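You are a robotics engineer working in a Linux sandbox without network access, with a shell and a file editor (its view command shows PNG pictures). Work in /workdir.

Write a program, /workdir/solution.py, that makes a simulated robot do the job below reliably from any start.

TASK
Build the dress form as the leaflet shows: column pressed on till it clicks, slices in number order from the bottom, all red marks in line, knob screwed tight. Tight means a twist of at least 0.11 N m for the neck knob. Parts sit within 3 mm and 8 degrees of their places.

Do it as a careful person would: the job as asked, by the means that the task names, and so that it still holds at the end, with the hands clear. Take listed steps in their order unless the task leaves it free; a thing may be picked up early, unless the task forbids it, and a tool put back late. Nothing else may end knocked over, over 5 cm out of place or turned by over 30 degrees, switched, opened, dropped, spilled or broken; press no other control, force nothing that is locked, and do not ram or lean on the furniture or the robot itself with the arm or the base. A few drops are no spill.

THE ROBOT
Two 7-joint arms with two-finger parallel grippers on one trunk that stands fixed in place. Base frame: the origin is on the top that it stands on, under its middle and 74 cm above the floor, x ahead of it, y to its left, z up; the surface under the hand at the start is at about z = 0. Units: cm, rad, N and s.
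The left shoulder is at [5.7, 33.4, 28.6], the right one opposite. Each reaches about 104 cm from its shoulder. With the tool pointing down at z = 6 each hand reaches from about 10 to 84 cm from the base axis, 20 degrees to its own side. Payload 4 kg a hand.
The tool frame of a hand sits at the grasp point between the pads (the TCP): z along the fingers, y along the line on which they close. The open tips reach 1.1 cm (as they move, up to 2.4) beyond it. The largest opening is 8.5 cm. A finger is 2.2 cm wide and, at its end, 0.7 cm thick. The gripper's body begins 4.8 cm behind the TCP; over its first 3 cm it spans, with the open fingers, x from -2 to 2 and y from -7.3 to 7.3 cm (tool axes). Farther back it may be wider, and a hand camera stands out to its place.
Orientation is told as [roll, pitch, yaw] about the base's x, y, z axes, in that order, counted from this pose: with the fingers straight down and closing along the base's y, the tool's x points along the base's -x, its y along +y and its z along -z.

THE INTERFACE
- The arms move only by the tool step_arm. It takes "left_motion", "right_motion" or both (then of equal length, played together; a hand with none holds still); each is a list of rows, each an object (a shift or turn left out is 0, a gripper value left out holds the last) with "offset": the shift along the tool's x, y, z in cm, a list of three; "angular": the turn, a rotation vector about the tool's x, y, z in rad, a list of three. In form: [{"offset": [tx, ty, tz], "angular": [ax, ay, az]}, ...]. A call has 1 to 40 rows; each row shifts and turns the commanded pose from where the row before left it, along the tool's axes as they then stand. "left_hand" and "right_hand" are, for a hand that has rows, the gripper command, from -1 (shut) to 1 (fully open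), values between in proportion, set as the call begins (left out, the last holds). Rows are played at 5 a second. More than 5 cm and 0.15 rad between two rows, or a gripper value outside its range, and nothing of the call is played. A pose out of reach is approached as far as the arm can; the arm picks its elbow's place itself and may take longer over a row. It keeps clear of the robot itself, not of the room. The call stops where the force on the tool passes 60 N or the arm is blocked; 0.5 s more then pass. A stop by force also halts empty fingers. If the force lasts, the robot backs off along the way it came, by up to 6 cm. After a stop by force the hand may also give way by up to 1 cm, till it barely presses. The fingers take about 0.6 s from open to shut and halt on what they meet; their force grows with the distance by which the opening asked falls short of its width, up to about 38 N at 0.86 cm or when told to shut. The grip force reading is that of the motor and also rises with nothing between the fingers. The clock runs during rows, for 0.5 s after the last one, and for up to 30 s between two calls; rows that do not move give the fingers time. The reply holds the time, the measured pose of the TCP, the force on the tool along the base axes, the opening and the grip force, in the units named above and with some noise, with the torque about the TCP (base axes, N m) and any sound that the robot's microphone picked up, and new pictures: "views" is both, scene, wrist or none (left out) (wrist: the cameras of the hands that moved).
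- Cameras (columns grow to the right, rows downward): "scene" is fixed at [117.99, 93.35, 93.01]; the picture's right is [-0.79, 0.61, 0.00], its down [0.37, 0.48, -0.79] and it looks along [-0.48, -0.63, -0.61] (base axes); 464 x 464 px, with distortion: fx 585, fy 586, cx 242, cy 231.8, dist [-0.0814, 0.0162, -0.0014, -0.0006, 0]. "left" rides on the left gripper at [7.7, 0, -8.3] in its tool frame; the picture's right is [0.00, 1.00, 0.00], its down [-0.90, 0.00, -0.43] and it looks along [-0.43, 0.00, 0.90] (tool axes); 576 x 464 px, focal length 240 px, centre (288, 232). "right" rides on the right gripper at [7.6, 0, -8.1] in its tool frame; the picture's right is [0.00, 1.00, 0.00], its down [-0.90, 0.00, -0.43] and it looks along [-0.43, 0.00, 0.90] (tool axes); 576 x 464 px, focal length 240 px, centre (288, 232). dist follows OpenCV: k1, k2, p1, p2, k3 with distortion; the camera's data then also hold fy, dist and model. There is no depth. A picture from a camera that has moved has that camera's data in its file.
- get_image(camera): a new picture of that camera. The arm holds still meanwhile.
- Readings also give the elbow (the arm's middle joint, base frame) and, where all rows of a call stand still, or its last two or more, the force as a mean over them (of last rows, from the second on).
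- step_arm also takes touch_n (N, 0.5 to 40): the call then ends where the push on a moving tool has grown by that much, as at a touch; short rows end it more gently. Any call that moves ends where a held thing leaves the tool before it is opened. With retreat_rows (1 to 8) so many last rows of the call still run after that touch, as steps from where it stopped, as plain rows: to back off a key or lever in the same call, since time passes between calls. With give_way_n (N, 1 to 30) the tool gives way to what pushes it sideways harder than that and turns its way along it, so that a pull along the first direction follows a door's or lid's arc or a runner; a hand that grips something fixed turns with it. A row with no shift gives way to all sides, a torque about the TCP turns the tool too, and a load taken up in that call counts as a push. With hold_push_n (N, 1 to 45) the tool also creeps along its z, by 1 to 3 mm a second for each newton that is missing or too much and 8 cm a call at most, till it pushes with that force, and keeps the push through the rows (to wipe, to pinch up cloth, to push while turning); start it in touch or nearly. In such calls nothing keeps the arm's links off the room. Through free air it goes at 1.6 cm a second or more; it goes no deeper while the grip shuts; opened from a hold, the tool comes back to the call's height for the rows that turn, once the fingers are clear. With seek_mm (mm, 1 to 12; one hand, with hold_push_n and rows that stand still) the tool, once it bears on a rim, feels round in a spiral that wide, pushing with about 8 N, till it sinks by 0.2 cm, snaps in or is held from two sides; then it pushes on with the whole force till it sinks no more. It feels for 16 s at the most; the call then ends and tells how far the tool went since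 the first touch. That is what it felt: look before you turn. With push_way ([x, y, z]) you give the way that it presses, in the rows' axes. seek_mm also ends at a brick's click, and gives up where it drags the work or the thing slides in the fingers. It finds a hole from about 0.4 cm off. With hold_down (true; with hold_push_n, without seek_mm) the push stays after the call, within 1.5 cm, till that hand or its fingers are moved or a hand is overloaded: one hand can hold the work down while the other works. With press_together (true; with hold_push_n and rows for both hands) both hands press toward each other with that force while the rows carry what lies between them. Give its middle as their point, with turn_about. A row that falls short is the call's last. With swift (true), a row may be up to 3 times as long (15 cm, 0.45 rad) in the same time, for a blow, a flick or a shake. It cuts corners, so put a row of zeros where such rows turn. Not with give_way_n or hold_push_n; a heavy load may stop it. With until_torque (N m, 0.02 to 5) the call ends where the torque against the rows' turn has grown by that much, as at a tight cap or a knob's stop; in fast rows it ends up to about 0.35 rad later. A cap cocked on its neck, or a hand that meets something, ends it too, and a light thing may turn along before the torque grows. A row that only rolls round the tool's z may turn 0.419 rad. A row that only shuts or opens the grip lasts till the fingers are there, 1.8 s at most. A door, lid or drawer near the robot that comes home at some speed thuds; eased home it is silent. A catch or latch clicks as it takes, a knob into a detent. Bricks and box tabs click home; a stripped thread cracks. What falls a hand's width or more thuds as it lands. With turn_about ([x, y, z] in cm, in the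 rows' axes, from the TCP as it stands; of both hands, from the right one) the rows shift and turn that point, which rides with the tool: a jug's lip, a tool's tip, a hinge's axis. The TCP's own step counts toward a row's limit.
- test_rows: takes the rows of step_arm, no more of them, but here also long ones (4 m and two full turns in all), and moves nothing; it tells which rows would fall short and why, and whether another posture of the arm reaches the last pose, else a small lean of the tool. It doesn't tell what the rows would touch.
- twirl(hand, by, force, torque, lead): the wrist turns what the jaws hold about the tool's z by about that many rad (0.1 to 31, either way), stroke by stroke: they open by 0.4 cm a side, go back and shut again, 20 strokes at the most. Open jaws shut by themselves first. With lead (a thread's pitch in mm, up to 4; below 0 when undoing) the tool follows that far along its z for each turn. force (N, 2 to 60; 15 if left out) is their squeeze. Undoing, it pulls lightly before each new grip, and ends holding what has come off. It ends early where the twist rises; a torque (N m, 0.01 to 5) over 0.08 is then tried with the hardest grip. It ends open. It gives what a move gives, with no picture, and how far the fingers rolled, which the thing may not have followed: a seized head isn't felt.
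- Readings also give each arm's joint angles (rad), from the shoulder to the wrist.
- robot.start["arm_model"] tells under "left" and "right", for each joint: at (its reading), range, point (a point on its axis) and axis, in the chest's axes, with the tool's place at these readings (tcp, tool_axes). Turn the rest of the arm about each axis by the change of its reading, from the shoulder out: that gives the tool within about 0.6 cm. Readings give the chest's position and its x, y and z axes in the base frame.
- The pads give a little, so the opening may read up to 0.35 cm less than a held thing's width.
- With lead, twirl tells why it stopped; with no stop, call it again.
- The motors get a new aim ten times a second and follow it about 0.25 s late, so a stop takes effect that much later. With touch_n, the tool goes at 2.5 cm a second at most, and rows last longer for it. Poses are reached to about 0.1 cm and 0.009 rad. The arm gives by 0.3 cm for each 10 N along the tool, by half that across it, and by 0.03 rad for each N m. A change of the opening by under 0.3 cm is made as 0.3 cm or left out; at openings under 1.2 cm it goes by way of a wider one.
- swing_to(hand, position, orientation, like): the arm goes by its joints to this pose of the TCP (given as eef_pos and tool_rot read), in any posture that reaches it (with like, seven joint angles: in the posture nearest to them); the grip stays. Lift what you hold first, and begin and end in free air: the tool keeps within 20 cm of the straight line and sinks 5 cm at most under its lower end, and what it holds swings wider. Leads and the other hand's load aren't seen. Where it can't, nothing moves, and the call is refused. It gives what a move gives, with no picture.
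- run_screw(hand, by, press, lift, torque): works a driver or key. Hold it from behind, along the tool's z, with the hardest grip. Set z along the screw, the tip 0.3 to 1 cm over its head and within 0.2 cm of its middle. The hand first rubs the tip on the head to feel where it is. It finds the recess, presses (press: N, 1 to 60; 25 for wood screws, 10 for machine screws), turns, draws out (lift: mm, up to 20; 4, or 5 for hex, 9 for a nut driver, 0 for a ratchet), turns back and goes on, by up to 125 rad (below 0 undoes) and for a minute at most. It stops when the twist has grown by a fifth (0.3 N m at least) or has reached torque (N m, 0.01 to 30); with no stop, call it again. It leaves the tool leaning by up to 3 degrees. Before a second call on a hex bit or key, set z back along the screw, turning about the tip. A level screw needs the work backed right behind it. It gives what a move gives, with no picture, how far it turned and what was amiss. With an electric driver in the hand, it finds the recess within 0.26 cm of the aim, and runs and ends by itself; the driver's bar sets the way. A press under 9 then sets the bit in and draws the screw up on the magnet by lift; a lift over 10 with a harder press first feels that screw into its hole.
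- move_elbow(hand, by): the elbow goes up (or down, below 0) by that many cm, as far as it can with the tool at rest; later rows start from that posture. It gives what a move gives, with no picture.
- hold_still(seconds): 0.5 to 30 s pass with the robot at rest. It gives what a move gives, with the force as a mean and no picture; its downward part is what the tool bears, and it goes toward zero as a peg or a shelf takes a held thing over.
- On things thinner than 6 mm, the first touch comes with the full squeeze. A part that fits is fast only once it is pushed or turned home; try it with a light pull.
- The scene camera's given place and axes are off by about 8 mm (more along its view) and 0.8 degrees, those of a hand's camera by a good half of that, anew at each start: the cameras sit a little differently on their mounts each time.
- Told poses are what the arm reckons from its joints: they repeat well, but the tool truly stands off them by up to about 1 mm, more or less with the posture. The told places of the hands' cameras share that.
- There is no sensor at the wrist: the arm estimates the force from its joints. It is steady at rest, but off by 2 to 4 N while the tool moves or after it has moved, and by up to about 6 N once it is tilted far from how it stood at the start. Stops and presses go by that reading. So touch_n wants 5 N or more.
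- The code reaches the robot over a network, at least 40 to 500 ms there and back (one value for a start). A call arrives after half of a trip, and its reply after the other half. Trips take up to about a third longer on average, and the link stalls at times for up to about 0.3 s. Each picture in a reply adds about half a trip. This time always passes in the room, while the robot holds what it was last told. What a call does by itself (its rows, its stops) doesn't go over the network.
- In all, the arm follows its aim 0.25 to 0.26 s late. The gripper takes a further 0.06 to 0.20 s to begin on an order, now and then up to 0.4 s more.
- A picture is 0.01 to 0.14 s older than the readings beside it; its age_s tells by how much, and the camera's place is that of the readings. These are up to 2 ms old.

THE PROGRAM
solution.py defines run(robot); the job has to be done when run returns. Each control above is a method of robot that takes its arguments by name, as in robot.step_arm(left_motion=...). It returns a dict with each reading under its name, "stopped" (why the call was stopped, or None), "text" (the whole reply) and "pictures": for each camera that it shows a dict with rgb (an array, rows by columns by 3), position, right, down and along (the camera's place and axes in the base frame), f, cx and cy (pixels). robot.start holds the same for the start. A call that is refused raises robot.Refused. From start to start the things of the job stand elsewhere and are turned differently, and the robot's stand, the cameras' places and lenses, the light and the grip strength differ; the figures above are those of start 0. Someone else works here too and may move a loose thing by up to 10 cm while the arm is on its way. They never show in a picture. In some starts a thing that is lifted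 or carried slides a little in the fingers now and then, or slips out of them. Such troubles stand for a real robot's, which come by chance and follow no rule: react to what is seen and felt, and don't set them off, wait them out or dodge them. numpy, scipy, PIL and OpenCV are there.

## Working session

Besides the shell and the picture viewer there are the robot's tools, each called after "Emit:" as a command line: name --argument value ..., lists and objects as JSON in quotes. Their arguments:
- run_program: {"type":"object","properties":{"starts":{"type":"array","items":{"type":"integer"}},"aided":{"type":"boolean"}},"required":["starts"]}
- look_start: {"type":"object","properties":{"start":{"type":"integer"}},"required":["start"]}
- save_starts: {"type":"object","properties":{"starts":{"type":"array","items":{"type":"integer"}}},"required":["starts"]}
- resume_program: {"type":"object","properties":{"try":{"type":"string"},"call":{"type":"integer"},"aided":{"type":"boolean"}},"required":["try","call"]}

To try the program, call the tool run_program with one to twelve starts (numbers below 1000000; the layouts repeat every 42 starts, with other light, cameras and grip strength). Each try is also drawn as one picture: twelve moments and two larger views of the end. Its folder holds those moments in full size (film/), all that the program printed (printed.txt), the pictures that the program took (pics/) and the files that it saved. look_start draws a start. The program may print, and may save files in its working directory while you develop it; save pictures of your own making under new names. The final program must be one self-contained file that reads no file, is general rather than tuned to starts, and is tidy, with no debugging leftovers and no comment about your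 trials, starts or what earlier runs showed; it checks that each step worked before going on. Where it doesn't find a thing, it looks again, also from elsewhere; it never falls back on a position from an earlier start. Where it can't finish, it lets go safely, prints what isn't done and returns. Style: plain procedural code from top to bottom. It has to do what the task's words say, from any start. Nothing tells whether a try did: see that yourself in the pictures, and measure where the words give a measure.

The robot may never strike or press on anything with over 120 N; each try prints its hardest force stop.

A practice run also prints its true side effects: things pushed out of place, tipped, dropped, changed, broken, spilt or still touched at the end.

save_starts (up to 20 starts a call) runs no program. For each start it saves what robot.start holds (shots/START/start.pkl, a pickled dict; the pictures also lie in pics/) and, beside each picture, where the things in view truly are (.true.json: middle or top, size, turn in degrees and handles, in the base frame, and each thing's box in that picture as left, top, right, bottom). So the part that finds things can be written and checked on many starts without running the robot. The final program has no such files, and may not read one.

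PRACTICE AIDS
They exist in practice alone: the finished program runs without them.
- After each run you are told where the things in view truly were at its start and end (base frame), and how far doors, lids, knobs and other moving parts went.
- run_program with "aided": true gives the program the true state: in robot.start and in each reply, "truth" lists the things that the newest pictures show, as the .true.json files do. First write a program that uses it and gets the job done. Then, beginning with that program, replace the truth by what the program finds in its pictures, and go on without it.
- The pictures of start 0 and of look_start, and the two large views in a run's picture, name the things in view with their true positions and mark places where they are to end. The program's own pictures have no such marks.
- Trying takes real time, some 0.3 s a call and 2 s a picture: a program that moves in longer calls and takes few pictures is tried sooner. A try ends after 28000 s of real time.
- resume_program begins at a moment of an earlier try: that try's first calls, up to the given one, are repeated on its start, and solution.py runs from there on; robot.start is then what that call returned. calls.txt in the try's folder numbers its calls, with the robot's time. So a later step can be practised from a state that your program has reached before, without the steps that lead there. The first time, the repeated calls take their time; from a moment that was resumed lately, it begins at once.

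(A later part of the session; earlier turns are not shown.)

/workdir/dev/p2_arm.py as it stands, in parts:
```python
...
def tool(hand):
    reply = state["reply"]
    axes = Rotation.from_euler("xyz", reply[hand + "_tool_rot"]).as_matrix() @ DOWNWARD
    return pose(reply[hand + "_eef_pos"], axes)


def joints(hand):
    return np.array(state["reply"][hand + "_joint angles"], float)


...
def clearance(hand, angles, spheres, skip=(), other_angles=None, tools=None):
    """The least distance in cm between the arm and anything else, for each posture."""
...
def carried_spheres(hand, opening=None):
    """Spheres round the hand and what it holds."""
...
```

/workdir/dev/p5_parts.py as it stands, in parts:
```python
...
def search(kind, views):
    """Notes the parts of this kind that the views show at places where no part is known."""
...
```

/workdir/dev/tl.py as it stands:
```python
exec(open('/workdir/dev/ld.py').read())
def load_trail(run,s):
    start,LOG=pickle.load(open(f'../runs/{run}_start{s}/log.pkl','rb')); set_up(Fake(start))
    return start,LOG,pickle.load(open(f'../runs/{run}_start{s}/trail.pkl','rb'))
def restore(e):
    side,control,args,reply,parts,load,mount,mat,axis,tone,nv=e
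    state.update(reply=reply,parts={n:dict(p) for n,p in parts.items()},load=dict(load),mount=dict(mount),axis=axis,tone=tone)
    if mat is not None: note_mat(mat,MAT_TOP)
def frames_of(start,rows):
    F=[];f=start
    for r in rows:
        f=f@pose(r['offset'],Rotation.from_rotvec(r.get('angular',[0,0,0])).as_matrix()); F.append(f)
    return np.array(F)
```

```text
 969.3 confirm knob knob 0.91 [43.71 46.25 1.19 yaw 82.1 tilt 0.0]
 969.3 bracing plan left 0.0 [ 2.   -1.48  0.  ] 2.55
 969.3 bracing plan right 0.0 [ 0.   -1.48  0.  ] 2.59
 972.6 pick knob left [43.67 46.22 1.20 yaw 80.9 tilt 0.4] 0.05 0.83 slant 0.0 open 2.0 cost 0.43
 977.9    shut 2.48 2.48 35.4 [-1.   -0.14 -0.08] [-0.8, 0.0, 0.5]
 989.2 brace right [ 0.16  0.75 -0.01  1.8  -1.65  1.39 -0.59] (np.float64(0.06114847060236892), np.float64(0.006253319809241552))
 994.1    shut 3.24 3.23 36.0 [ 0.16 -0.17  0.58] [0.9, 0.6, -3.7]
1002.6    far fit knob 0.82 0.9 (np.float64(0.15317171201709273), np.float64(0.011414598783411547))
1002.6    in hand [-2.58 -0.09  2.23] [-7.01 -1.22  1.49] 0.9
1002.6    stack collar [51.75 6.97 26.10 yaw 43.7 tilt 0.0] [-0.03 -1.13  0.04] 0.81 off axis [1.94 0.04]
1006.2    steer [0.59 0.13 0.  ] [-0.39 -0.03 -0.64]
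1008.4    down [ 0.11 -0.33  5.46] True [-0.6, -1.4, 0.9]
1016.0    first turn 4.6 [ 0.27  0.57 -0.47  1.16  0.25  1.46  1.58] [-0.09 -3.13  4.06] [-2.1, 1.2, 6.0] 
1019.0    pull [0. 0. 1.] [-1.5, 0.0, -3.3] 1.9 
1020.8    pull [ 0.4 -0.4  3.1] [-1.8, 0.1, -5.8] 4.8 
1084.4    twirl [-0.86  2.99] [-0.59  0.96 -0.9 ] 3.6 3.24 fingers rolled: 14.137 / strokes: 6
1158.6    twirl [-0.87  2.98] [-0.39  0.66 -1.5 ] 3.6 3.24 fingers rolled: 15.708 / strokes: 6
1199.1    twirl [-0.2   0.36] [-0.49  0.76 -1.  ] 3.6 3.24 fingers rolled: 4.171 / strokes: 4 / stopped: the twist at the wrist rose to the torque asked for
1202.9    knob [51.75 6.93 26.46 yaw 43.8 tilt 0.3] [-0.01 -0.42  0.58] 0.91
The dress form is built and its knob is tight.

start 47: the program ran to its end; ended at 976 s after 413 calls; force stops 0; side effects: none; picture: runs/017_start47/film.png
truly, at the start (base frame, cm): form foot middle [56.5, 2.0, 2.7], turned 90.0 degrees; form slice middle [53.9, 14.2, 2.2], turned 84.0 degrees; form slice middle [44.1, -6.7, 2.2], turned 22.0 degrees; form slice middle [66.7, -23.8, 2.2], turned 109.0 degrees; form slice middle [38.1, 29.3, 1.9], turned -104.0 degrees; form slice middle [66.3, -12.2, 2.2], turned -10.0 degrees; form slice middle [46.0, 34.0, 2.2], turned 88.0 degrees; form slice middle [51.3, 25.7, 2.2], turned 154.0 degrees; form slice middle [56.3, -34.5, 2.2], turned -166.0 degrees; form slice middle [62.1, 14.1, 2.2], turned 64.0 degrees; form slice middle [44.6, -21.6, 2.2], turned 94.0 degrees; form slice middle [54.1, -10.2, 2.2], turned 84.0 degrees; form slice middle [66.8, 35.6, 2.2], turned 150.0 degrees; form slice middle [44.1, 14.2, 2.2], turned 87.0 degrees; form slice middle [52.4, -20.1, 3.4], turned 102.0 degrees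; form neck middle [49.2, -33.8, 2.2], turned -136.0 degrees
truly, at the end (base frame, cm): form foot middle [56.5, 1.9, 2.7], turned 90.0 degrees; form slice middle [56.4, 1.9, 8.2], turned 90.0 degrees; form slice middle [56.3, 1.9, 9.4], turned 91.0 degrees; form slice middle [56.4, 2.0, 10.6], turned 90.0 degrees; form slice middle [56.5, 2.0, 11.8], turned 90.0 degrees; form slice middle [56.6, 2.0, 13.0], turned 90.0 degrees; form slice middle [56.7, 2.0, 14.2], turned 90.0 degrees; form slice middle [56.7, 2.0, 15.4], turned 91.0 degrees; form slice middle [56.7, 2.0, 16.6], turned 91.0 degrees; form slice middle [56.9, 2.0, 17.8], turned 90.0 degrees; form slice middle [57.0, 2.0, 19.0], turned 90.0 degrees; form slice middle [56.8, 2.0, 20.2], turned 90.0 degrees; form slice middle [56.6, 2.0, 21.4], turned 90.0 degrees; form slice middle [56.6, 2.1, 22.6], turned 90.0 degrees; form slice middle [56.6, 2.1, 25.0], turned 90.0 degrees; form neck middle [56.7, 2.1, 25.1], turned -75.0 degrees
34  0.  ] [-0.14  0.34 -0.27]
 664.4    down [-0.14 -0.06 -0.07] False [0.8, -1.3, 3.9]
 669.2    placed [56.73 2.05 26.12 yaw 45.5 tilt 0.1] [-0.2  -0.26  0.16] 0.75
 679.3 confirm knob knob 0.84 [62.35 49.88 1.19 yaw -6.9 tilt 89.8]
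 679.3 bracing plan left 0.0 [ 2.   -1.48  0.  ] 2.56
 679.3 bracing plan right 0.0 [ 0.   -1.48  0.  ] 2.58
 691.5    elbow left 1.08 0.3 (np.float64(0.10167271546572777), np.float64(0.004277202287214384))
 691.5 pick knob left [62.31 49.93 1.19 yaw -4.0 tilt 89.8] 0.06 0.92 slant 0.75 open 2.0 cost 10.07
 696.5    shut 2.45 2.48 39.6 [-0.31 -0.56  0.08] [1.4, -0.7, 1.0]
 698.0    places 10 fall 0.0
 714.5    elbow left -0.64 0.0 (np.float64(0.0876002039226656), np.float64(0.004717957982021865))
 714.5    in hand [0.11 0.03 0.37] [ 2.71 -0.57 -1.21] 0.91
 718.0 put down [44.04 -14.05 1.20 yaw -90.0 tilt 0.0] False [-0.36 -0.38  0.39] [-1.7, 0.5, 4.2]
 727.9    elbow left 0.64 0.15 (np.float64(0.04716456598358332), np.float64(0.0027615474496904104))
 730.3 confirm knob knob 0.8 [43.98 -14.11 1.21 yaw 80.2 tilt 0.3]
 730.3 bracing plan left 0.0 [ 2.   -1.48  0.  ] 2.56
 730.3 bracing plan right 0.0 [ 0.   -1.48  0.  ] 2.58
 734.0 pick knob left [43.98 -14.12 1.21 yaw 80.2 tilt 0.3] 0.01 0.88 slant 0.0 open 2.0 cost 0.25
 739.0    shut 2.45 2.48 38.5 [-0.28  0.14  0.14] [0.6, 0.3, 0.9]
 756.4 brace right [ 0.04  0.82 -0.02  1.62 -1.53  1.47 -0.7 ] (np.float64(0.04915768176611975), np.float64(0.005547976817468032))
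 761.1    shut 3.24 3.23 38.3 [ 0.41 -0.4  -0.02] [1.1, 1.6, -0.8]
 765.1    in hand [0.08 0.2  0.85] [12.29 -7.65 15.19] 0.88
 765.1    stack collar [56.64 2.02 26.10 yaw 45.5 tilt 0.1] [-0.9  -0.25 -0.04] 0.82 off axis [0.95 1.1 ]
 768.2    steer [ 0.95 -0.51 -0.  ] [-0.55 -0.69  0.02]
 770.5    down [-0.15  0.01  5.92] True [0.4, 0.5, 1.1]
 777.7    first turn 4.33 [ 0.26  0.88 -0.97  0.78  0.7   1.73  2.34] [ 0.95 -0.59  5.22] [2.0, 1.4, 4.3] 
 780.9    pull [-0.3  0.3  0.2] [3.0, 2.3, -0.3] 0.1 
 782.6    pull [-0.2  0.   2.6] [2.4, 3.0, -5.1] 3.2 
 858.4    twirl [-0.68  2.78] [-0.5  -0.62 -1.  ] 3.71 3.24 fingers rolled: 16.057 / strokes: 6
 931.9    twirl [-0.65  2.79] [ 0.2   0.28 -1.3 ] 3.6 3.24 fingers rolled: 15.708 / strokes: 6
 959.6    twirl [-0.23  0.78] [ 0.   -0.62  0.1 ] 3.67 3.24 fingers rolled: 1.676 / strokes: 3 / stopped: the twist at the wrist rose to the torque asked for
 963.4    knob [56.63 1.98 26.45 yaw 45.8 tilt 0.3] [-0.12 -0.47  0.54] 0.92
The dress form is built and its knob is tight.

start 49: the program ran to its end; ended at 1140 s after 448 calls; force stops 0; side effects: none; picture: runs/017_start49/film.png
truly, at the start (base frame, cm): form foot middle [51.5, 7.0, 2.7], turned 90.0 degrees; form slice middle [50.7, 19.0, 2.2], turned 174.0 degrees; form slice middle [39.3, -6.8, 2.2], turned -176.0 degrees; form slice middle [64.7, -16.1, 2.0], turned -115.0 degrees; form slice middle [33.3, 37.7, 1.9], turned 90.0 degrees; form slice middle [64.6, -0.3, 1.9], turned -109.0 degrees; form slice middle [41.1, 40.6, 2.2], turned 142.0 degrees; form slice middle [41.0, 31.8, 2.2], turned 14.0 degrees; form slice middle [49.8, -33.5, 2.2], turned -167.0 degrees; form slice middle [59.2, 19.2, 2.2], turned 90.0 degrees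; form slice middle [39.6, -26.6, 2.2], turned -76.0 degrees; form slice middle [51.2, -8.6, 2.2], turned 138.0 degrees; form slice middle [60.3, 34.0, 2.2], turned 171.0 degrees; form slice middle [38.8, 14.1, 2.2], turned -146.0 degrees; form slice middle [48.3, -17.8, 3.4], turned -152.0 degrees; form neck middle [61.6, -31.4, 2.2], turned -75.0 degrees
truly, at the end (base frame, cm): form foot middle [51.5, 7.0, 2.7], turned 90.0 degrees; form slice middle [51.4, 7.0, 8.2], turned 90.0 degrees; form slice middle [51.3, 7.0, 9.4], turned 90.0 degrees; form slice middle [51.5, 7.0, 10.6], turned 90.0 degrees; form slice middle [51.6, 7.0, 11.8], turned 90.0 degrees; form slice middle [51.6, 7.0, 13.0], turned 90.0 degrees; form slice middle [51.6, 7.0, 14.2], turned 90.0 degrees; form slice middle [51.6, 7.0, 15.4], turned 90.0 degrees; form slice middle [51.7, 7.0, 16.6], turned 90.0 degrees; form slice middle [51.8, 7.0, 17.8], turned 90.0 degrees; form slice middle [51.9, 7.0, 19.0], turned 90.0 degrees; form slice middle [51.6, 7.0, 20.2], turned 91.0 degrees; form slice middle [51.4, 7.0, 21.4], turned 91.0 degrees; form slice middle [51.3, 6.9, 22.6], turned 91.0 degrees; form slice middle [51.3, 6.9, 25.0], turned 91.0 degrees; form neck middle [51.4, 6.9, 25.1], turned -81.0 degrees
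 0.94 off axis [-0.86 -1.64]
 828.6    steer [0.22 0.46 0.  ] [ 0.38  0.34 -0.41]
 833.2    down [ 0.38  0.54 -0.71] False [-0.4, -0.7, 3.6]
 838.4    placed [51.52 6.94 24.09 yaw -88.6 tilt 0.1] [ 0.75  0.24 -0.11] 0.66
 842.3    sweep right [ 0.86  0.56  0.18  1.86 -0.33  0.66  1.1 ] [ 0.34  0.83 -0.01  1.75 -0.8   0.94  1.81] 1.28
 847.0 confirm collar collar 0.72 [37.83 7.03 2.18 yaw -0.1 tilt 0.1]
 847.0    sweep right [ 0.34  0.83 -0.    1.75 -0.81  0.94  1.81] [ 1.02  0.69  0.19  1.57 -0.16  0.89  0.81] 1.26
 857.0 pick collar right [37.81 7.11 2.20 yaw -0.4 tilt 0.1] 0.08 0.83 slant 0.0 open 2.0 cost 0.65
 862.5    shut 2.56 2.66 40.9 [ 0.15  0.6  -0.06] [0.0, -1.4, 3.6]
 868.5    in hand [-0.09 -1.03 -0.12] [  3.22  -4.58 -15.3 ] 0.72
 868.5    stack neck [51.48 6.90 24.11 yaw -89.2 tilt 0.2] [-0.32 -0.33  0.09] 0.75 off axis [-0.43 -1.72]
 871.6    steer [-0.44 -0.18 -0.  ] [0.44 0.18 0.27]
 874.2    down [0.34 0.18 0.97] False [-0.5, -1.1, 5.5]
 879.4    placed [51.53 6.86 26.10 yaw 0.5 tilt 0.1] [ 0.46 -0.45 -0.02] 0.73
 892.1 confirm knob knob 0.8 [56.20 50.30 0.00 yaw -66.8 tilt 0.0]
 892.1 bracing plan left 0.0 [ 2.   -1.48  0.  ] 2.55
 892.1 bracing plan right 0.0 [ 0.   -1.48  0.  ] 2.53
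 895.5 pick knob left [56.17 50.28 0.01 yaw -65.4 tilt 0.1] 0.03 0.78 slant 0.0 open 2.0 cost 0.23
 901.0    shut 2.44 2.48 40.9 [-0.52  0.12  0.18] [1.0, -2.5, 0.8]
 916.0 brace right [ 0.15  0.75 -0.02  1.8  -1.65  1.4  -0.59] (np.float64(0.07231853696651065), np.float64(0.004790378090417937))
 921.3    shut 3.24 3.23 41.2 [-0.01  0.3  -0.42] [2.3, 0.3, 1.9]
 925.7    in hand [-0.03  0.26  1.19] [ 1.95 -1.54 -0.77] 0.82
 925.7    stack collar [51.37 6.92 26.11 yaw 0.4 tilt 0.1] [-1.56  0.59  0.07] 0.83 off axis [-1.53 -1.58]
 929.2    steer [-0.95 -0.25  0.  ] [-0.25  0.65 -0.07]
 931.6    down [ 0.15 -0.05  5.33] True [-0.5, 0.5, 1.6]
 938.4    first turn 3.79 [-0.01  0.8  -1.24  1.15  0.75  1.64  2.36] [-0.45 -0.55  4.73] [0.0, -2.0, 6.1] 
 941.5    pull [0.2 0.2 1.3] [0.4, -1.1, -1.5] 3.2 
1017.8    twirl [-0.95  3.01] [ 0.26 -0.67 -1.1 ] 3.6 3.24 fingers rolled: 16.232 / strokes: 6
1092.0    twirl [-0.86  2.88] [ 0.36 -1.17 -2.5 ] 3.6 3.24 fingers rolled: 15.533 / strokes: 6
1120.5    twirl [-0.46  1.35] [ 0.46 -0.17 -0.4 ] 3.6 3.24 fingers rolled: 2.199 / strokes: 3 / stopped: the twist at the wrist rose to the torque asked for
1124.4    knob [51.34 6.92 26.51 yaw 0.3 tilt 0.2] [-0.38  0.04  1.12] 0.83
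The dress form is built and its knob is tight.

start 55: the program ran to its end; ended at 1022 s after 447 calls; force stops 0; side effects: none; picture: runs/017_start55/film.png
truly, at the start (base frame, cm): form foot middle [51.5, 7.0, 2.7], turned 90.0 degrees; form slice middle [48.9, 19.2, 2.2], turned 84.0 degrees; form slice middle [39.0, -5.2, 2.2], turned 97.0 degrees; form slice middle [61.8, -33.7, 2.2], turned -168.0 degrees; form slice middle [34.7, 35.0, 2.2], turned -127.0 degrees; form slice middle [58.9, -5.2, 2.2], turned 94.0 degrees; form slice middle [44.7, 41.2, 2.2], turned -128.0 degrees; form slice middle [44.9, 28.8, 2.2], turned -147.0 degrees; form slice middle [47.2, -33.7, 2.2], turned 31.0 degrees; form slice middle [61.7, 24.3, 2.2], turned 35.0 degrees; form slice middle [40.1, -16.5, 2.2], turned -51.0 degrees; form slice middle [48.1, -6.1, 2.2], turned -175.0 degrees; form slice middle [62.6, 34.4, 2.2], turned -147.0 degrees; form slice middle [39.1, 19.2, 2.2], turned 87.0 degrees; form slice middle [50.0, -24.6, 3.4], turned -128.0 degrees; form neck middle [63.4, -25.6, 2.2], turned 32.0 degrees
truly, at the end (base frame, cm): form foot middle [51.5, 7.0, 2.7], turned 90.0 degrees; form slice middle [51.4, 7.0, 8.2], turned 91.0 degrees; form slice middle [51.3, 7.0, 9.4], turned 91.0 degrees; form slice middle [51.4, 7.0, 10.6], turned 91.0 degrees; form slice middle [51.5, 7.0, 11.8], turned 91.0 degrees; form slice middle [51.6, 7.0, 13.0], turned 91.0 degrees; form slice middle [51.6, 7.0, 14.2], turned 91.0 degrees; form slice middle [51.6, 7.0, 15.4], turned 91.0 degrees; form slice middle [51.7, 7.0, 16.6], turned 91.0 degrees; form slice middle [51.8, 7.0, 17.8], turned 90.0 degrees; form slice middle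 [51.8, 7.0, 19.0], turned 91.0 degrees; form slice middle [51.5, 7.0, 20.2], turned 91.0 degrees; form slice middle [51.3, 7.0, 21.4], turned 91.0 degrees; form slice middle [51.2, 7.0, 22.6], turned 91.0 degrees; form slice middle [51.2, 6.9, 25.0], turned 91.0 degrees; form neck middle [51.2, 7.0, 25.1], turned 30.0 degrees
16.5    in hand [-0.21  0.08  0.81] [  2.26 -26.86  -9.05] 0.74
 719.8 put down [47.96 -10.35 2.44 yaw -59.8 tilt 90.0] False [ 1.14 -0.11 -0.06] [0.4, 0.0, 1.9]
 727.3 confirm knob knob 0.89 [48.14 -10.39 2.37 yaw -75.6 tilt 89.3]
 727.3 bracing plan left 0.0 [ 2.   -1.48  0.  ] 2.54
 727.3 bracing plan right 0.0 [ 0.   -1.48  0.  ] 2.54
 727.3 no glide left [ 1.41  1.17  0.34  0.99  0.33  1.31 -1.87] [ 42.1 -14.    8. ] (-2.59719155848939, array([ 0.41913402, -0.69229378,  0.        ])) [0.]
 732.0    stopover [44.99 -9.98 13.87]
 736.0 pick knob left [48.20 -10.37 2.38 yaw -77.6 tilt 89.4] 0.07 0.93 slant 0.75 open 2.0 cost 9.94
 740.4    shut 2.4 2.48 30.6 [-0.57  0.05 -0.51] [2.2, -0.9, -0.9]
 741.9    places 7 fall 0.0
 754.2    in hand [-1.37  0.38  0.92] [ 5.57 13.18  2.72] 0.84
 757.3 put down [50.92 -10.97 1.20 yaw 0.0 tilt 0.0] False [ 0.11 -0.05 -0.11] [2.6, 0.5, 1.8]
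 765.8    elbow left -0.66 -0.18 (np.float64(0.07438612070259149), np.float64(0.005493015802492235))
 770.2 confirm knob knob 0.68 [50.72 -10.95 1.23 yaw 11.0 tilt 0.4]
 770.2 bracing plan left 0.0 [ 2.   -1.48  0.  ] 2.54
 770.2 bracing plan right 0.0 [ 0.   -1.48  0.  ] 2.54
 774.2 pick knob left [50.72 -10.96 1.23 yaw 11.0 tilt 0.5] 0.02 0.87 slant 0.0 open 2.0 cost 0.25
 778.9    shut 2.4 2.48 30.8 [-0.14  0.57  0.11] [0.2, -0.6, 0.6]
 797.4 brace right [ 0.16  0.75 -0.02  1.81 -1.65  1.4  -0.59] (np.float64(0.08905792847701877), np.float64(0.007772308616163677))
 801.7    shut 3.24 3.23 30.6 [-0.58  0.48  0.08] [-1.2, -2.4, -1.2]
 811.2    in hand [-0.35  0.01  0.9 ] [-12.34 -16.1   -2.01] 0.83
 811.2    stack collar [51.19 6.93 26.09 yaw -0.8 tilt 0.1] [-1.56 -0.68 -0.12] 0.81 off axis [-2.28 -1.4 ]
 813.9    steer [ 0.46 -0.49  0.  ] [-0.46  0.49 -0.31]
 816.1    down [-0.16 -0.01  5.69] True [2.0, 0.0, -1.2]
 821.9    first turn 3.46 [ 0.22  0.59 -0.55  1.16  0.28  1.48  2.32] [1.44 0.59 4.69] [1.3, 0.8, 2.7] 
 824.7    pull [-0.1  0.2  0.3] [2.1, 0.4, -5.4] 1.3 
 826.3    pull [0.1 0.3 2.7] [2.3, -0.7, -5.7] 5.3 
 890.0    twirl [-0.87  3.06] [ 0.95  0.66 -1.  ] 3.6 3.24 fingers rolled: 13.439 / strokes: 5
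 963.7    twirl [-0.89  3.05] [ 0.85  0.96 -2.2 ] 3.6 3.24 fingers rolled: 15.708 / strokes: 6
1004.1    twirl [-0.5   1.53] [ 0.25 -0.64 -0.3 ] 3.6 3.24 fingers rolled: 5.55 / strokes: 4 / stopped: the twist at the wrist rose to the torque asked for
1007.5    knob [51.23 6.95 26.64 yaw -0.9 tilt 0.0] [0.41 0.12 2.37] 0.85
The dress form is built and its knob is tight.

start 61: the program ran to its end; ended at 1035 s after 392 calls; force stops 0; side effects: none; picture: runs/017_start61/film.png
truly, at the start (base frame, cm): form foot middle [51.5, 7.0, 2.7], turned 90.0 degrees; form slice middle [48.9, 19.2, 2.2], turned 84.0 degrees; form slice middle [39.0, -5.2, 2.2], turned 97.0 degrees; form slice middle [62.6, -19.9, 2.2], turned -94.0 degrees; form slice middle [37.6, 34.2, 2.2], turned 132.0 degrees; form slice middle [58.9, -5.2, 2.2], turned 94.0 degrees; form slice middle [44.3, 48.4, 2.1], turned 100.0 degrees; form slice middle [63.7, 24.0, 2.2], turned 27.0 degrees; form slice middle [55.2, -28.8, 2.2], turned 0.0 degrees; form slice middle [64.3, 14.5, 2.1], turned 19.0 degrees; form slice middle [39.8, -25.9, 2.2], turned -88.0 degrees; form slice middle [49.1, -5.2, 2.2], turned 84.0 degrees; form slice middle [55.7, 29.8, 2.2], turned 98.0 degrees; form slice middle [39.1, 19.2, 2.2], turned 87.0 degrees; form slice middle [45.0, -14.3, 3.4], turned -12.0 degrees; form neck middle [61.5, -33.0, 2.2], turned -172.0 degrees
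truly, at the end (base frame, cm): form foot middle [51.4, 7.1, 2.7], turned 90.0 degrees; form slice middle [51.3, 7.1, 8.2], turned 91.0 degrees; form slice middle [51.2, 7.0, 9.4], turned 92.0 degrees; form slice middle [51.4, 7.1, 10.6], turned 91.0 degrees; form slice middle [51.4, 7.0, 11.8], turned 91.0 degrees; form slice middle [51.5, 7.0, 13.0], turned 91.0 degrees; form slice middle [51.6, 7.0, 14.2], turned 91.0 degrees; form slice middle [51.6, 7.1, 15.4], turned 91.0 degrees; form slice middle [51.7, 7.1, 16.6], turned 91.0 degrees; form slice middle [51.9, 7.1, 17.8], turned 91.0 degrees; form slice middle [51.9, 7.1, 19.0], turned 91.0 degrees; form slice middle [51.7, 7.1, 20.2], turned 91.0 degrees; form slice middle [51.5, 7.1, 21.4], turned 91.0 degrees; form slice middle [51.4, 7.1, 22.6], turned 91.0 degrees; form slice middle [51.4, 7.1, 25.0], turned 91.0 degrees; form neck middle [51.5, 7.1, 25.1], turned 175.0 degrees
e 14 [51.52 6.99 22.89 yaw 91.6 tilt 0.1] [ 0.96  0.33 -0.11] 0.96 off axis [ 1.02 -0.3 ]
 712.9    steer [0.2  0.16 0.  ] [-0.2  -0.16 -0.21]
 717.6    down [ 0.5   0.54 -0.61] False [-0.2, 2.0, 0.1]
 723.1    placed [51.54 7.00 24.10 yaw -88.4 tilt 0.0] [ 0.23  0.1  -0.02] 0.6
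 733.7 confirm collar collar 0.78 [37.85 7.00 2.19 yaw -0.1 tilt 0.2]
 733.7    sweep right [ 0.27  0.84 -0.11  1.76 -0.74  0.89  1.76] [ 0.96  0.69  0.1   1.57 -0.09  0.88  0.75] 1.12
 744.2 pick collar right [37.86 7.01 2.19 yaw -0.6 tilt 0.4] 0.02 0.83 slant 0.0 open 2.0 cost 0.66
 750.4    shut 2.57 2.66 40.6 [-0.32  0.35  0.3 ] [-0.3, -0.3, 2.1]
 756.7    in hand [0.04 0.39 0.66] [ 3.88 -5.81 -0.63] 0.65
 756.7    stack neck [51.53 7.02 24.10 yaw -87.1 tilt 0.1] [-0.12  0.17  0.02] 0.69 off axis [ 1.12 -0.04]
 761.3    steer [-0.23 -0.54  0.  ] [ 0.23  0.54 -0.16]
 764.1    down [-0.17  0.44 -0.16] False [-0.8, 1.5, 2.1]
 769.4    placed [51.53 7.04 26.10 yaw 2.9 tilt 0.0] [ 0.01  0.16 -0.  ] 0.75
 779.8 confirm knob knob 0.89 [55.55 46.33 1.21 yaw -93.9 tilt 0.2]
 779.8 bracing plan left 0.0 [ 2.   -1.48  0.  ] 2.54
 779.8 bracing plan right 0.0 [ 0.   -1.48  0.  ] 2.59
 783.5 pick knob left [55.58 46.36 1.21 yaw -93.9 tilt 0.2] 0.04 0.93 slant 0.0 open 2.0 cost 0.24
 789.7    shut 2.48 2.48 40.7 [-0.35  0.08  0.2 ] [-1.3, -2.0, 1.6]
 806.3 brace right [ 0.16  0.76 -0.    1.78 -1.63  1.42 -0.6 ] (np.float64(0.07927621777280804), np.float64(0.007036537701433136))
 811.6    shut 3.23 3.23 41.0 [-0.13 -0.11  0.38] [-1.9, 3.2, 1.0]
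 816.1    in hand [-0.92  0.4   1.17] [  7.25  -3.7  -20.59] 0.83
 816.1    stack collar [51.43 7.05 26.10 yaw 3.2 tilt 0.0] [-0.99  0.15  0.02] 0.77 off axis [0.15 0.27]
 820.1    steer [ 1.32 -0.65 -0.  ] [ 0.18 -0.15  0.54]
 822.6    down [ 0.38 -0.35  5.84] True [-2.0, -1.6, 2.8]
 830.0    first turn 4.26 [-0.01  0.8  -1.25  1.15  0.76  1.64  2.27] [-0.22 -0.35  4.94] [0.1, -3.8, 4.7] 
 833.5    pull [0.5 0.  2.1] [0.7, -2.3, -3.0] 1.7 
 835.4    pull [0.1 0.2 4.1] [1.8, -1.7, -5.3] 5.3 
 912.0    twirl [-0.93  2.94] [0.3  0.39 0.2 ] 3.6 3.23 fingers rolled: 16.232 / strokes: 6
 986.8    twirl [-0.88  2.96] [-0.2   0.59 -1.7 ] 3.73 3.23 fingers rolled: 15.708 / strokes: 6
1014.6    twirl [-0.34  0.87] [ 0.5   0.09 -0.1 ] 3.63 3.23 fingers rolled: 1.658 / strokes: 3 / stopped: the twist at the wrist rose to the torque asked for
1018.8    knob [51.43 7.02 26.46 yaw 3.0 tilt 0.0] [-0.04 -0.34  0.61] 0.82
The dress form is built and its knob is tight.
```

```bash
cd /workdir/runs; for d in 017_start*; do echo "== $d"; grep -h "NOT |LOST\|NOT PLACED\|NOT CLEAR\|LOST\|failed\|left the tool\|REFUSED\|missed\|no glide\|leant\|hardest\|make room\|seek\|stopped [a-z]\|thud" $d/printed.txt | grep -v "twirl" | cut -c1-210; done
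```

```text
== 017_start11
== 017_start16
 263.4    left the tool stopped in row 4 (left hand): the held thing left the tool; the commanded pose is now the measured one 0.44
 265.3    LOST slice 1 [50.65 6.65 11.01 yaw 92.7 tilt 0.1] 
 265.3 no glide left [ 0.73  0.67  0.32  1.51 -0.24  1.   -1.96] [51.4 -1.1 14.9] (-1.5666773442081494, array([-0.00045917,  0.00397306,  0.        ])) [0.]
== 017_start17
== 017_start42
 294.5    stopped the left tool went since the first touch: [-0.08, -0.22, -0.71] / stopped in row 10 (left hand): it sank and bears again, or is held from two sides; the commanded pose is now the measured one
 294.5    seek [-0.39 -2.2   1.61] [1.0, -0.9, 0.1] the left tool went since the first touch: [-0.08, -0.22, -0.71] / stopped in row 10 (left hand): it sank and bears again, or is held from two sides; the comma
 408.3    left the tool stopped in row 17 (left hand): the held thing left the tool; the commanded pose is now the measured one 0.0
 409.9    LOST slice 6 [46.70 18.83 15.41 yaw 64.3 tilt 9.6] 
 409.9 no glide left [ 0.25  0.4   0.06  1.83 -0.23  0.88  0.39] [43.7  7.  20.8] (-3.1347317970119533, array([ 0.00534629, -0.00401245,  0.        ])) [0.]
 524.0    seek [2.15 2.61 6.13] [-0.5, -2.7, 8.0] the right tool went since the first touch: [0.07, 0.15, -0.05]
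 651.7    seek [2.03 2.93 8.56] [0.8, -0.7, 6.4] the left tool went since the first touch: [0.11, 0.2, -0.04]
== 017_start43
 130.9 no glide right [ 1.16  0.65 -0.11  2.02  2.4   0.3   0.59] [60.2 -3.4 11.4] (2.2959292087627996, array([-0.56148235, -0.4967184 ,  0.        ])) [0.]
 201.6    stopped the right tool went since the first touch: [0.1, -0.06, -1.03] / stopped in row 10 (right hand): it sank and bears again, or is held from two sides; the commanded pose is now the measured one
 201.6    seek [ 1.59 -0.57  1.01] [-0.5, 1.0, 2.0] the right tool went since the first touch: [0.1, -0.06, -1.03] / stopped in row 10 (right hand): it sank and bears again, or is held from two sides; the comma
== 017_start46
 398.7 no glide right [ 0.07  1.1  -0.27  0.8   0.05  0.84  0.52] [65.  -7.4  8.8] (-2.0883545524043727, array([ 0.69954546, -0.39979959,  0.        ])) [0.]
 414.1    NOT CLEAR right False 1.49 [-0.21  0.93 -0.54  1.71 -1.14  0.26  2.09]
 756.0 glide missed right 84.17 0.28 [ 1.14  0.78 -0.5   1.47  0.42  1.    0.08] right hand out of reach, approached as far as the arm can: row 1 (row 1: the arm would meet the other arm; short by 1.9 cm and 0.
 757.3 glide missed right 84.17 0.52 [ 1.14  0.78 -0.5   1.47  0.42  1.    0.08] right hand out of reach, approached as far as the arm can: row 1 (row 1: the arm would meet the other arm; short by 2.0 cm and 0.
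 758.5 glide missed right 84.17 1.08 [ 1.14  0.78 -0.5   1.47  0.42  1.    0.08] right hand out of reach, approached as far as the arm can: row 1 (row 1: the arm would meet the other arm; short by 2.0 cm and 0.
 759.8 glide missed right 84.17 1.08 [ 1.14  0.78 -0.5   1.47  0.42  1.    0.08] right hand out of reach, approached as far as the arm can: row 1 (row 1: the arm would meet the other arm; short by 2.0 cm and 0.
 759.8 no glide right [ 1.14  0.78 -0.5   1.47  0.42  1.    0.08] [ 47. -54.  34.] (-2.4, array([ 0., -0.,  0.])) [0.]
== 017_start47
 134.0    stopped the right tool went since the first touch: [-0.13, -0.22, 0.04] / stopped in row 10 (right hand): it sank and bears again, or is held from two sides; the commanded pose is now the measured one
 134.0    seek [-0.79 -2.33  1.23] [0.1, -1.2, 0.8] the right tool went since the first touch: [-0.13, -0.22, 0.04] / stopped in row 10 (right hand): it sank and bears again, or is held from two sides; the comm
== 017_start48
== 017_start49
== 017_start51
 291.6 glide missed right 3.73 0.37 [ 1.98  0.6   0.28  1.98  0.28  0.58 -1.46] right hand out of reach, approached as far as the arm can: row 4 (row 4: the arm would meet the robot's body; short by 0.7 cm and 
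 291.6 no glide right [ 1.98  0.6   0.28  1.98  0.28  0.58 -1.46] [4.9 8.7 4.2] (-2.597866999813092, array([ 0.07535696, -0.6702797 ,  0.        ])) [0.]
 297.6 glide missed right 11.66 0.16 [ 2.09  0.54  0.41  1.93  0.44  0.78 -1.52] right hand out of reach, approached as far as the arm can: row 10 (row 10: the arm would meet the robot's body; short by 2.1 cm a
 297.6 REFUSED swing_to it found no way there; nothing moved
 303.0 glide missed right 11.56 0.17 [ 2.08  0.54  0.4   1.92  0.43  0.79 -1.52] right hand out of reach, approached as far as the arm can: row 10 (row 10: the arm would meet the robot's body; short by 2.1 cm a
 303.0 REFUSED swing_to it found no way there; nothing moved
 770.0 no glide right [ 1.31  1.12 -0.01  0.7  -0.27  1.18  1.14] [56.8 -8.8  9. ] (-0.5931544665237901, array([ 0.16988388,  0.2508627 , -0.        ])) [0.]
 850.7 no glide right [-0.48  0.36 -0.    1.31 -0.    1.47 -2.67] [53.5  6.1 34.6] (0.029789400757204258, array([ 0.00326094,  0.00090237, -0.        ])) [0.67]
== 017_start55
 217.7    stopped the right tool went since the first touch: [-0.04, 0.0, -0.53] / stopped in row 10 (right hand): it sank and bears again, or is held from two sides; the commanded pose is now the measured one
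 217.7    seek [-0.15  0.18 -1.15] [-1.2, -0.5, 0.3] the right tool went since the first touch: [-0.04, 0.0, -0.53] / stopped in row 10 (right hand): it sank and bears again, or is held from two sides; the comm
 727.3 no glide left [ 1.41  1.17  0.34  0.99  0.33  1.31 -1.87] [ 42.1 -14.    8. ] (-2.59719155848939, array([ 0.41913402, -0.69229378,  0.        ])) [0.]
== 017_start61
 177.4    stopped the left tool went since the first touch: [-0.18, 0.1, -0.18] / stopped in row 10 (left hand): it sank and bears again, or is held from two sides; the commanded pose is now the measured one
 177.4    seek [-2.52  2.31  1.14] [-1.2, -3.0, 1.0] the left tool went since the first touch: [-0.18, 0.1, -0.18] / stopped in row 10 (left hand): it sank and bears again, or is held from two sides; the comman
```

```bash
cd /workdir/runs; awk '$1>505 && $1<570 || $1>635 && $1<700' 017_start42/printed.txt | cut -c1-170; echo; awk '$1>275 && $1<345' 017_start51/printed.txt | cut -c1-170; echo; awk '$1>110 && $1<215' 017_start43/printed.txt | cut -c1-170
```

```text
 506.8    down [0.65 1.11 6.53] True [-0.1, -0.3, 0.1]
 524.0    seek [2.15 2.61 6.13] [-0.5, -2.7, 8.0] the right tool went since the first touch: [0.07, 0.15, -0.05]
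 527.2    in hand [-2.68 -0.01 -0.74] [-8.66 27.76 -4.52] 0.78
 527.2    stack slice 7 [51.74 7.10 14.52 yaw 91.7 tilt 0.0] [0.14 0.73 0.22] 0.8 off axis [1.81 1.27]
 529.7    steer [-0.17 -0.01  0.  ] [ 0.17  0.01 -0.47]
 531.9    down [-0.13 -0.69  0.43] False [0.7, -0.5, 0.9]
 537.5    placed [51.70 7.10 15.74 yaw 91.1 tilt 0.1] [-0.39  0.04  0.37] 0.94
 555.7 pick slice 9 left [57.76 17.96 1.19 yaw -91.3 tilt 0.7] 0.06 0.81 slant 0.0 open 1.2 cost 1.01
 561.3    shut 5.44 5.42 36.1 [-0.18  0.04 -0.03] [-1.2, -1.2, 0.5]
 569.3    in hand [ 1.53 -0.18 -0.13] [ 9.74  6.85 -0.32] 0.87
 569.3    stack slice 8 [51.54 7.02 15.68 yaw 91.0 tilt 0.1] [-1.55 -0.83 -0.16] 0.96 off axis [-0.14  0.49]
 651.7    seek [2.03 2.93 8.56] [0.8, -0.7, 6.4] the left tool went since the first touch: [0.11, 0.2, -0.04]
 654.7    in hand [-1.99  0.73  2.22] [-19.    23.4  -12.09] 0.75
 654.7    stack slice 10 [51.66 7.03 18.07 yaw 89.1 tilt 0.0] [ 0.46 -0.16 -0.29] 0.93 off axis [1.08 0.62]
 656.8    steer [0.2  0.29 0.  ] [-0.2  -0.29 -0.05]
 658.7    down [-0.5  -1.09 -0.35] False [0.7, 0.1, 2.9]
 663.4    placed [51.67 6.98 19.28 yaw 90.2 tilt 0.2] [ 0.03 -0.55 -0.24] 0.9
 678.7    elbow left 0.63 0.32 (np.float64(0.02920260235646028), np.float64(0.006735989248715729))
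 678.7 pick slice 12 left [64.33 36.58 1.00 yaw -96.8 tilt 25.9] 0.01 0.89 slant 0.3 open 1.2 cost 4.58
 684.0    shut 3.31 3.29 36.0 [0.13 0.15 0.91] [-0.5, 1.0, 2.1]
 691.6    far fit slice 12 0.55 0.84 (np.float64(0.306452274940791), np.float64(0.24728800136901))
 691.6    in hand [-4.62  0.91  2.81] [ -12.83 -236.48  -16.63] 0.84
 691.6    stack slice 11 [51.64 6.99 19.27 yaw 90.3 tilt 0.0] [-0.3   0.13 -0.31] 0.9 off axis [0.81 0.2 ]
 694.8    steer [ 0.19 -0.48 -0.  ] [ 0.31 -0.62 -0.28]
 696.7    down [-0.89 -0.92 -0.98] False [-0.1, 0.3, 1.4]

 276.8    elbow right 0.7 0.43 (np.float64(0.08179381842093611), np.float64(0.0077756315867736755))
 276.8    in hand [ 0.88 -0.18  0.62] [-0.67  6.28  0.17] 0.85
 276.8    stack slice 2 [45.67 5.94 8.52 yaw 135.0 tilt 0.1] [1.01 0.39 0.23] 0.94 off axis [1.53 0.79]
 279.7    steer [ 0.62  0.62 -0.  ] [-0.32  0.48 -0.18]
 281.7    down [-1.12 -0.42 -0.08] False [0.3, -0.2, 1.5]
 286.0    placed [45.58 5.87 9.74 yaw 134.5 tilt 0.2] [-0.88 -0.73  0.38] 0.94
 291.6 glide missed right 3.73 0.37 [ 1.98  0.6   0.28  1.98  0.28  0.58 -1.46] right hand out of reach, approached as far as the arm can: row 4 (row 4: the arm would mee
 291.6 no glide right [ 1.98  0.6   0.28  1.98  0.28  0.58 -1.46] [4.9 8.7 4.2] (-2.597866999813092, array([ 0.07535696, -0.6702797 ,  0.        ])) [0.]
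 294.8    stopover [29.99 10.11 13.96]
 297.6 glide missed right 11.66 0.16 [ 2.09  0.54  0.41  1.93  0.44  0.78 -1.52] right hand out of reach, approached as far as the arm can: row 10 (row 10: the arm would 
 297.6 REFUSED swing_to it found no way there; nothing moved
 300.2    stopover [30.04  9.93 13.9 ]
 303.0 glide missed right 11.56 0.17 [ 2.08  0.54  0.4   1.92  0.43  0.79 -1.52] right hand out of reach, approached as far as the arm can: row 10 (row 10: the arm would 
 303.0 REFUSED swing_to it found no way there; nothing moved
 309.2 pick slice 4 right [13.47 11.88 0.95 yaw 46.6 tilt 14.8] 0.04 0.9 slant 0.3 open 1.2 cost 1.27
 313.7    shut 4.83 4.83 42.6 [ 0.16 -0.06  0.08] [0.5, 0.1, -0.4]
 321.4    elbow right -0.73 -0.32 (np.float64(0.1471802848829892), np.float64(0.0020967358628875355))
 321.4    in hand [-0.42 -0.89  0.42] [  5.02   1.19 -20.39] 0.61
 321.4    stack slice 3 [45.51 5.87 9.71 yaw 134.5 tilt 0.0] [-0.71  0.04  0.05] 0.94 off axis [-0.05  0.1 ]
 323.2    steer [-0.35  0.28 -0.  ] [ 0.35 -0.28  0.38]
 325.0    down [ 0.45 -0.58 -0.32] False [-0.3, 1.0, 1.8]
 329.5    placed [45.54 5.85 10.89 yaw 134.9 tilt 0.1] [ 0.27 -0.22 -0.06] 0.93
 335.6 pick slice 5 right [60.94 4.70 1.22 yaw -124.4 tilt 0.4] 0.07 0.93 slant 0.0 open 1.2 cost 0.76
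 340.8    shut 4.38 4.32 42.9 [-0.21  0.02  0.16] [0.4, 1.0, 1.1]

 123.7    elbow right -0.63 -0.22 (np.float64(0.06771376124043242), np.float64(0.005857570581242496))
 123.7 pick column right [31.95 26.14 2.65 yaw 176.4 tilt 83.9] 0.05 0.67 slant 0.75 open 2.0 cost 10.19
 128.8    shut 3.72 3.76 29.6 [0.63 0.34 0.16] [1.3, -0.2, 2.9]
 130.9    places 11 fall 0.0
 130.9 no glide right [ 1.16  0.65 -0.11  2.02  2.4   0.3   0.59] [60.2 -3.4 11.4] (2.2959292087627996, array([-0.56148235, -0.4967184 ,  0.        ])) [0.]
 164.7    stopover [30.03 10.01 13.9 ]
 168.8    elbow right 0.61 0.4 (np.float64(0.15687584516527597), np.float64(0.006610597245161626))
 168.8    in hand [ 0.93  0.16 -0.94] [ -7.47 -16.5  -24.51] 0.43
 172.2 put down [60.82 -4.18 1.20 yaw -60.0 tilt 0.0] False [0.48 0.19 0.13] [-0.2, 0.3, -1.3]
 179.8 confirm column column 0.73 [60.96 -3.98 1.23 yaw 119.6 tilt 0.6]
 185.3 pick column right [60.95 -4.01 1.23 yaw 119.8 tilt 0.7] 0.04 0.72 slant 0.0 open 2.0 cost 0.25
 189.7    shut 3.72 3.76 29.8 [-0.15  0.08  0.3 ] [1.0, 1.2, 0.8]
 193.6    in hand [-0.11 -0.29  0.69] [-10.48   2.69   0.81] 0.77
 193.6    stack foot [49.60 10.23 1.16 yaw 157.6 tilt 0.1] [ 0.15  1.3  -0.42] 0.92 off axis [0.15 1.3 ]
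 195.4    steer [-0.29  0.37 -0.  ] [ 0.29 -0.37  0.31]
 197.5    down [ 0.09 -0.07 11.31] True [-0.3, 0.8, 2.3]
 201.6    stopped the right tool went since the first touch: [0.1, -0.06, -1.03] / stopped in row 10 (right hand): it sank and bears again, or is held from two sides; the
 201.6    seek [ 1.59 -0.57  1.01] [-0.5, 1.0, 2.0] the right tool went since the first touch: [0.1, -0.06, -1.03] / stopped in row 10 (right hand): it sank and bears aga
 211.7    touch [0.94 0.08 1.8 ] [-0.5, 0.5, 2.6]
 214.6    press 20 [2.64 1.28 0.7 ] [-1.8, -2.7, 19.8]
```

```bash
cd /workdir/runs; awk '$1>385 && $1<450' 017_start46/printed.txt | cut -c1-170; echo; awk '$1>255 && $1<300' 017_start16/printed.txt | cut -c1-170; echo;  grep -h "sweep" 017_start*/printed.txt | awk '{print $NF}' | sort -n | tr '\n' ' '
```

```text
 392.2 pick slice 8 right [84.02 -14.25 1.15 yaw -142.1 tilt 19.1] 0.01 0.88 slant 0.8 open 1.2 cost 9.9
 397.1    shut 4.79 4.77 37.6 [0.14 0.12 0.61] [-3.2, -0.4, -1.4]
 398.7    places 8 fall 0.0
 398.7 no glide right [ 0.07  1.1  -0.27  0.8   0.05  0.84  0.52] [65.  -7.4  8.8] (-2.0883545524043727, array([ 0.69954546, -0.39979959,  0.        ])) [0.]
 405.4    stopover [ 59.97 -10.06  14.13]
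 405.4    sweep right [ 0.32  0.8  -0.16  1.2   0.12  1.15  0.21] [-0.22  0.94 -0.56  1.72 -1.14  0.24  2.1 ] 3.16
 414.1    in hand [-0.25  0.89 -0.05] [-14.43   8.5   16.3 ] 0.84
 414.1    NOT CLEAR right False 1.49 [-0.21  0.93 -0.54  1.71 -1.14  0.26  2.09]
 414.1    places 9 fall 0.0
 421.6    in hand [-0.44 -0.11 -0.64] [ 5.78  0.84 -8.44] 0.93
 424.8 put down [48.85 -14.91 1.20 yaw -60.0 tilt 0.0] False [ 0.31 -0.15  0.26] [-2.2, -1.3, 4.5]
 432.8 pick slice 8 right [48.84 -14.94 1.25 yaw -60.3 tilt 0.2] 0.02 0.96 slant 0.0 open 1.2 cost 0.66
 437.4    shut 4.79 4.77 38.2 [0.07 0.52 0.04] [-1.4, -0.5, 0.4]
 446.2    elbow right 0.62 0.51 (np.float64(0.14915460083955642), np.float64(0.0036438458484955786))
 446.2    in hand [ 2.19 -0.34  0.46] [1.26 0.3  1.56] 0.85
 446.2    stack slice 7 [49.28 2.56 14.53 yaw 134.1 tilt 0.2] [ 0.02 -0.23  0.28] 0.73 off axis [0.44 0.85]
 448.1    steer [-0.04 -0.15  0.  ] [ 0.04  0.15 -0.1 ]
 449.9    down [-0.46 -1.05  0.  ] False [-1.3, 0.6, 3.1]

 259.9    shut 5.07 5.08 26.0 [0.24 0.26 0.1 ] [-1.6, 0.7, 1.1]
 263.4    left the tool stopped in row 4 (left hand): the held thing left the tool; the commanded pose is now the measured one 0.44
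 265.3    LOST slice 1 [50.65 6.65 11.01 yaw 92.7 tilt 0.1] 
 265.3    stopped 
 265.3 no glide left [ 0.73  0.67  0.32  1.51 -0.24  1.   -1.96] [51.4 -1.1 14.9] (-1.5666773442081494, array([-0.00045917,  0.00397306,  0.        ])) [0.]
 270.3 confirm slice 1 None 0.0 
 279.5 looked again 3 [('neck', 0.6)]
 290.0 pick slice 1 left [46.44 15.66 1.21 yaw 91.9 tilt 0.4] 0.05 0.93 slant 0.0 open 1.2 cost 0.52
 295.8    shut 5.07 5.08 26.7 [-0.04 -0.23  0.15] [-2.1, 0.2, 2.7]
 299.3    in hand [-0.57  0.04  1.25] [ 7.06  0.15 -0.19] 0.81
 299.3    stack column [51.51 6.93 2.80 yaw 90.1 tilt 0.1] [ 0.16  0.75 -0.02] 0.61 off axis [-0.14 -0.1 ]

0.04 0.05 0.38 0.53 0.53 0.53 0.54 0.83 0.93 0.97 1.0 1.12 1.16 1.24 1.25 1.26 1.26 1.26 1.27 1.28 1.28 1.37 1.42 1.84 1.9 1.97 2.27 2.29 3.16 3.61 9.0 9.0 9.0 9.0 9.0 9.0 9.0 9.0 9.0 9.0 
```

```bash
cd /workdir/dev; ls ../runs/017_start51/film | head -20; cat > t52.py <<'EOF'
exec(open('/workdir/dev/tl.py').read())
import glob,re
for run in ('014','016','017'):
  for d in sorted(glob.glob(f'../runs/{run}_start*')):
    s=d.split('start')[1]
    try: start,LOG,T=load_trail(run,s)
    except Exception as e: continue
    for e in T:
        if 'would meet' in e[3]['text']:
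            restore(e); h=e[0]
            print(run,s,round(e[3]['t'],1),h,re.search(r'would meet [^)]*',e[3]['text'])[0],'tool',tool(h)[:3,3].round(1),'z',tool(h)[:3,2].round(2),'x',tool(h)[:3,0].round(2),joints(h), 'clr',clearance(h,joints(h)[None],carried_spheres(h)))
EOF
OMP_NUM_THREADS=1 python3 t52.py
```

```text
00_0s.png
01_25s.png
02_65s.png
03_121s.png
04_195s.png
05_243s.png
06_337s.png
07_427s.png
08_591s.png
09_756s.png
10_1024s.png
11_1083s.png
017 46 756.0 right would meet the other arm; short by 1.9 cm and 0.0 rad tool [13.3 19.6 10.9] z [-0.  0. -1.] x [-0.25  0.97  0.  ] [ 1.143  0.782 -0.503  1.47   0.415  0.995  0.075] clr [0.598]
017 46 757.3 right would meet the other arm; short by 2.0 cm and 0.0 rad tool [13.3 19.6 10.9] z [-0.  0. -1.] x [-0.25  0.97  0.  ] [ 1.143  0.782 -0.503  1.47   0.415  0.995  0.075] clr [0.598]
017 46 758.5 right would meet the other arm; short by 2.0 cm and 0.0 rad tool [13.3 19.6 10.9] z [-0.  0. -1.] x [-0.25  0.97  0.  ] [ 1.143  0.782 -0.503  1.47   0.415  0.995  0.075] clr [0.598]
017 46 759.8 right would meet the other arm; short by 2.0 cm and 0.0 rad tool [13.3 19.6 10.9] z [-0.  0. -1.] x [-0.25  0.97  0.  ] [ 1.143  0.782 -0.503  1.47   0.415  0.995  0.075] clr [0.598]
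017 51 291.6 right would meet the robot's body; short by 0.7 cm and 0.07 rad tool [6.7 8.8 7.5] z [ 0.3   0.06 -0.95] x [0.82 0.49 0.29] [ 1.976  0.604  0.276  1.981  0.284  0.581 -1.461] clr [3.402]
017 51 297.6 right would meet the robot's body; short by 2.1 cm and 0.052 rad tool [11.2  9.  14. ] z [ 0.48  0.06 -0.87] x [0.74 0.5  0.45] [ 2.094  0.541  0.407  1.927  0.438  0.784 -1.52 ] clr [3.15]
017 51 303.0 right would meet the robot's body; short by 2.1 cm and 0.052 rad tool [11.2  9.  13.9] z [ 0.48  0.05 -0.88] x [0.74 0.5  0.44] [ 2.084  0.543  0.398  1.923  0.433  0.787 -1.515] clr [3.127]
```

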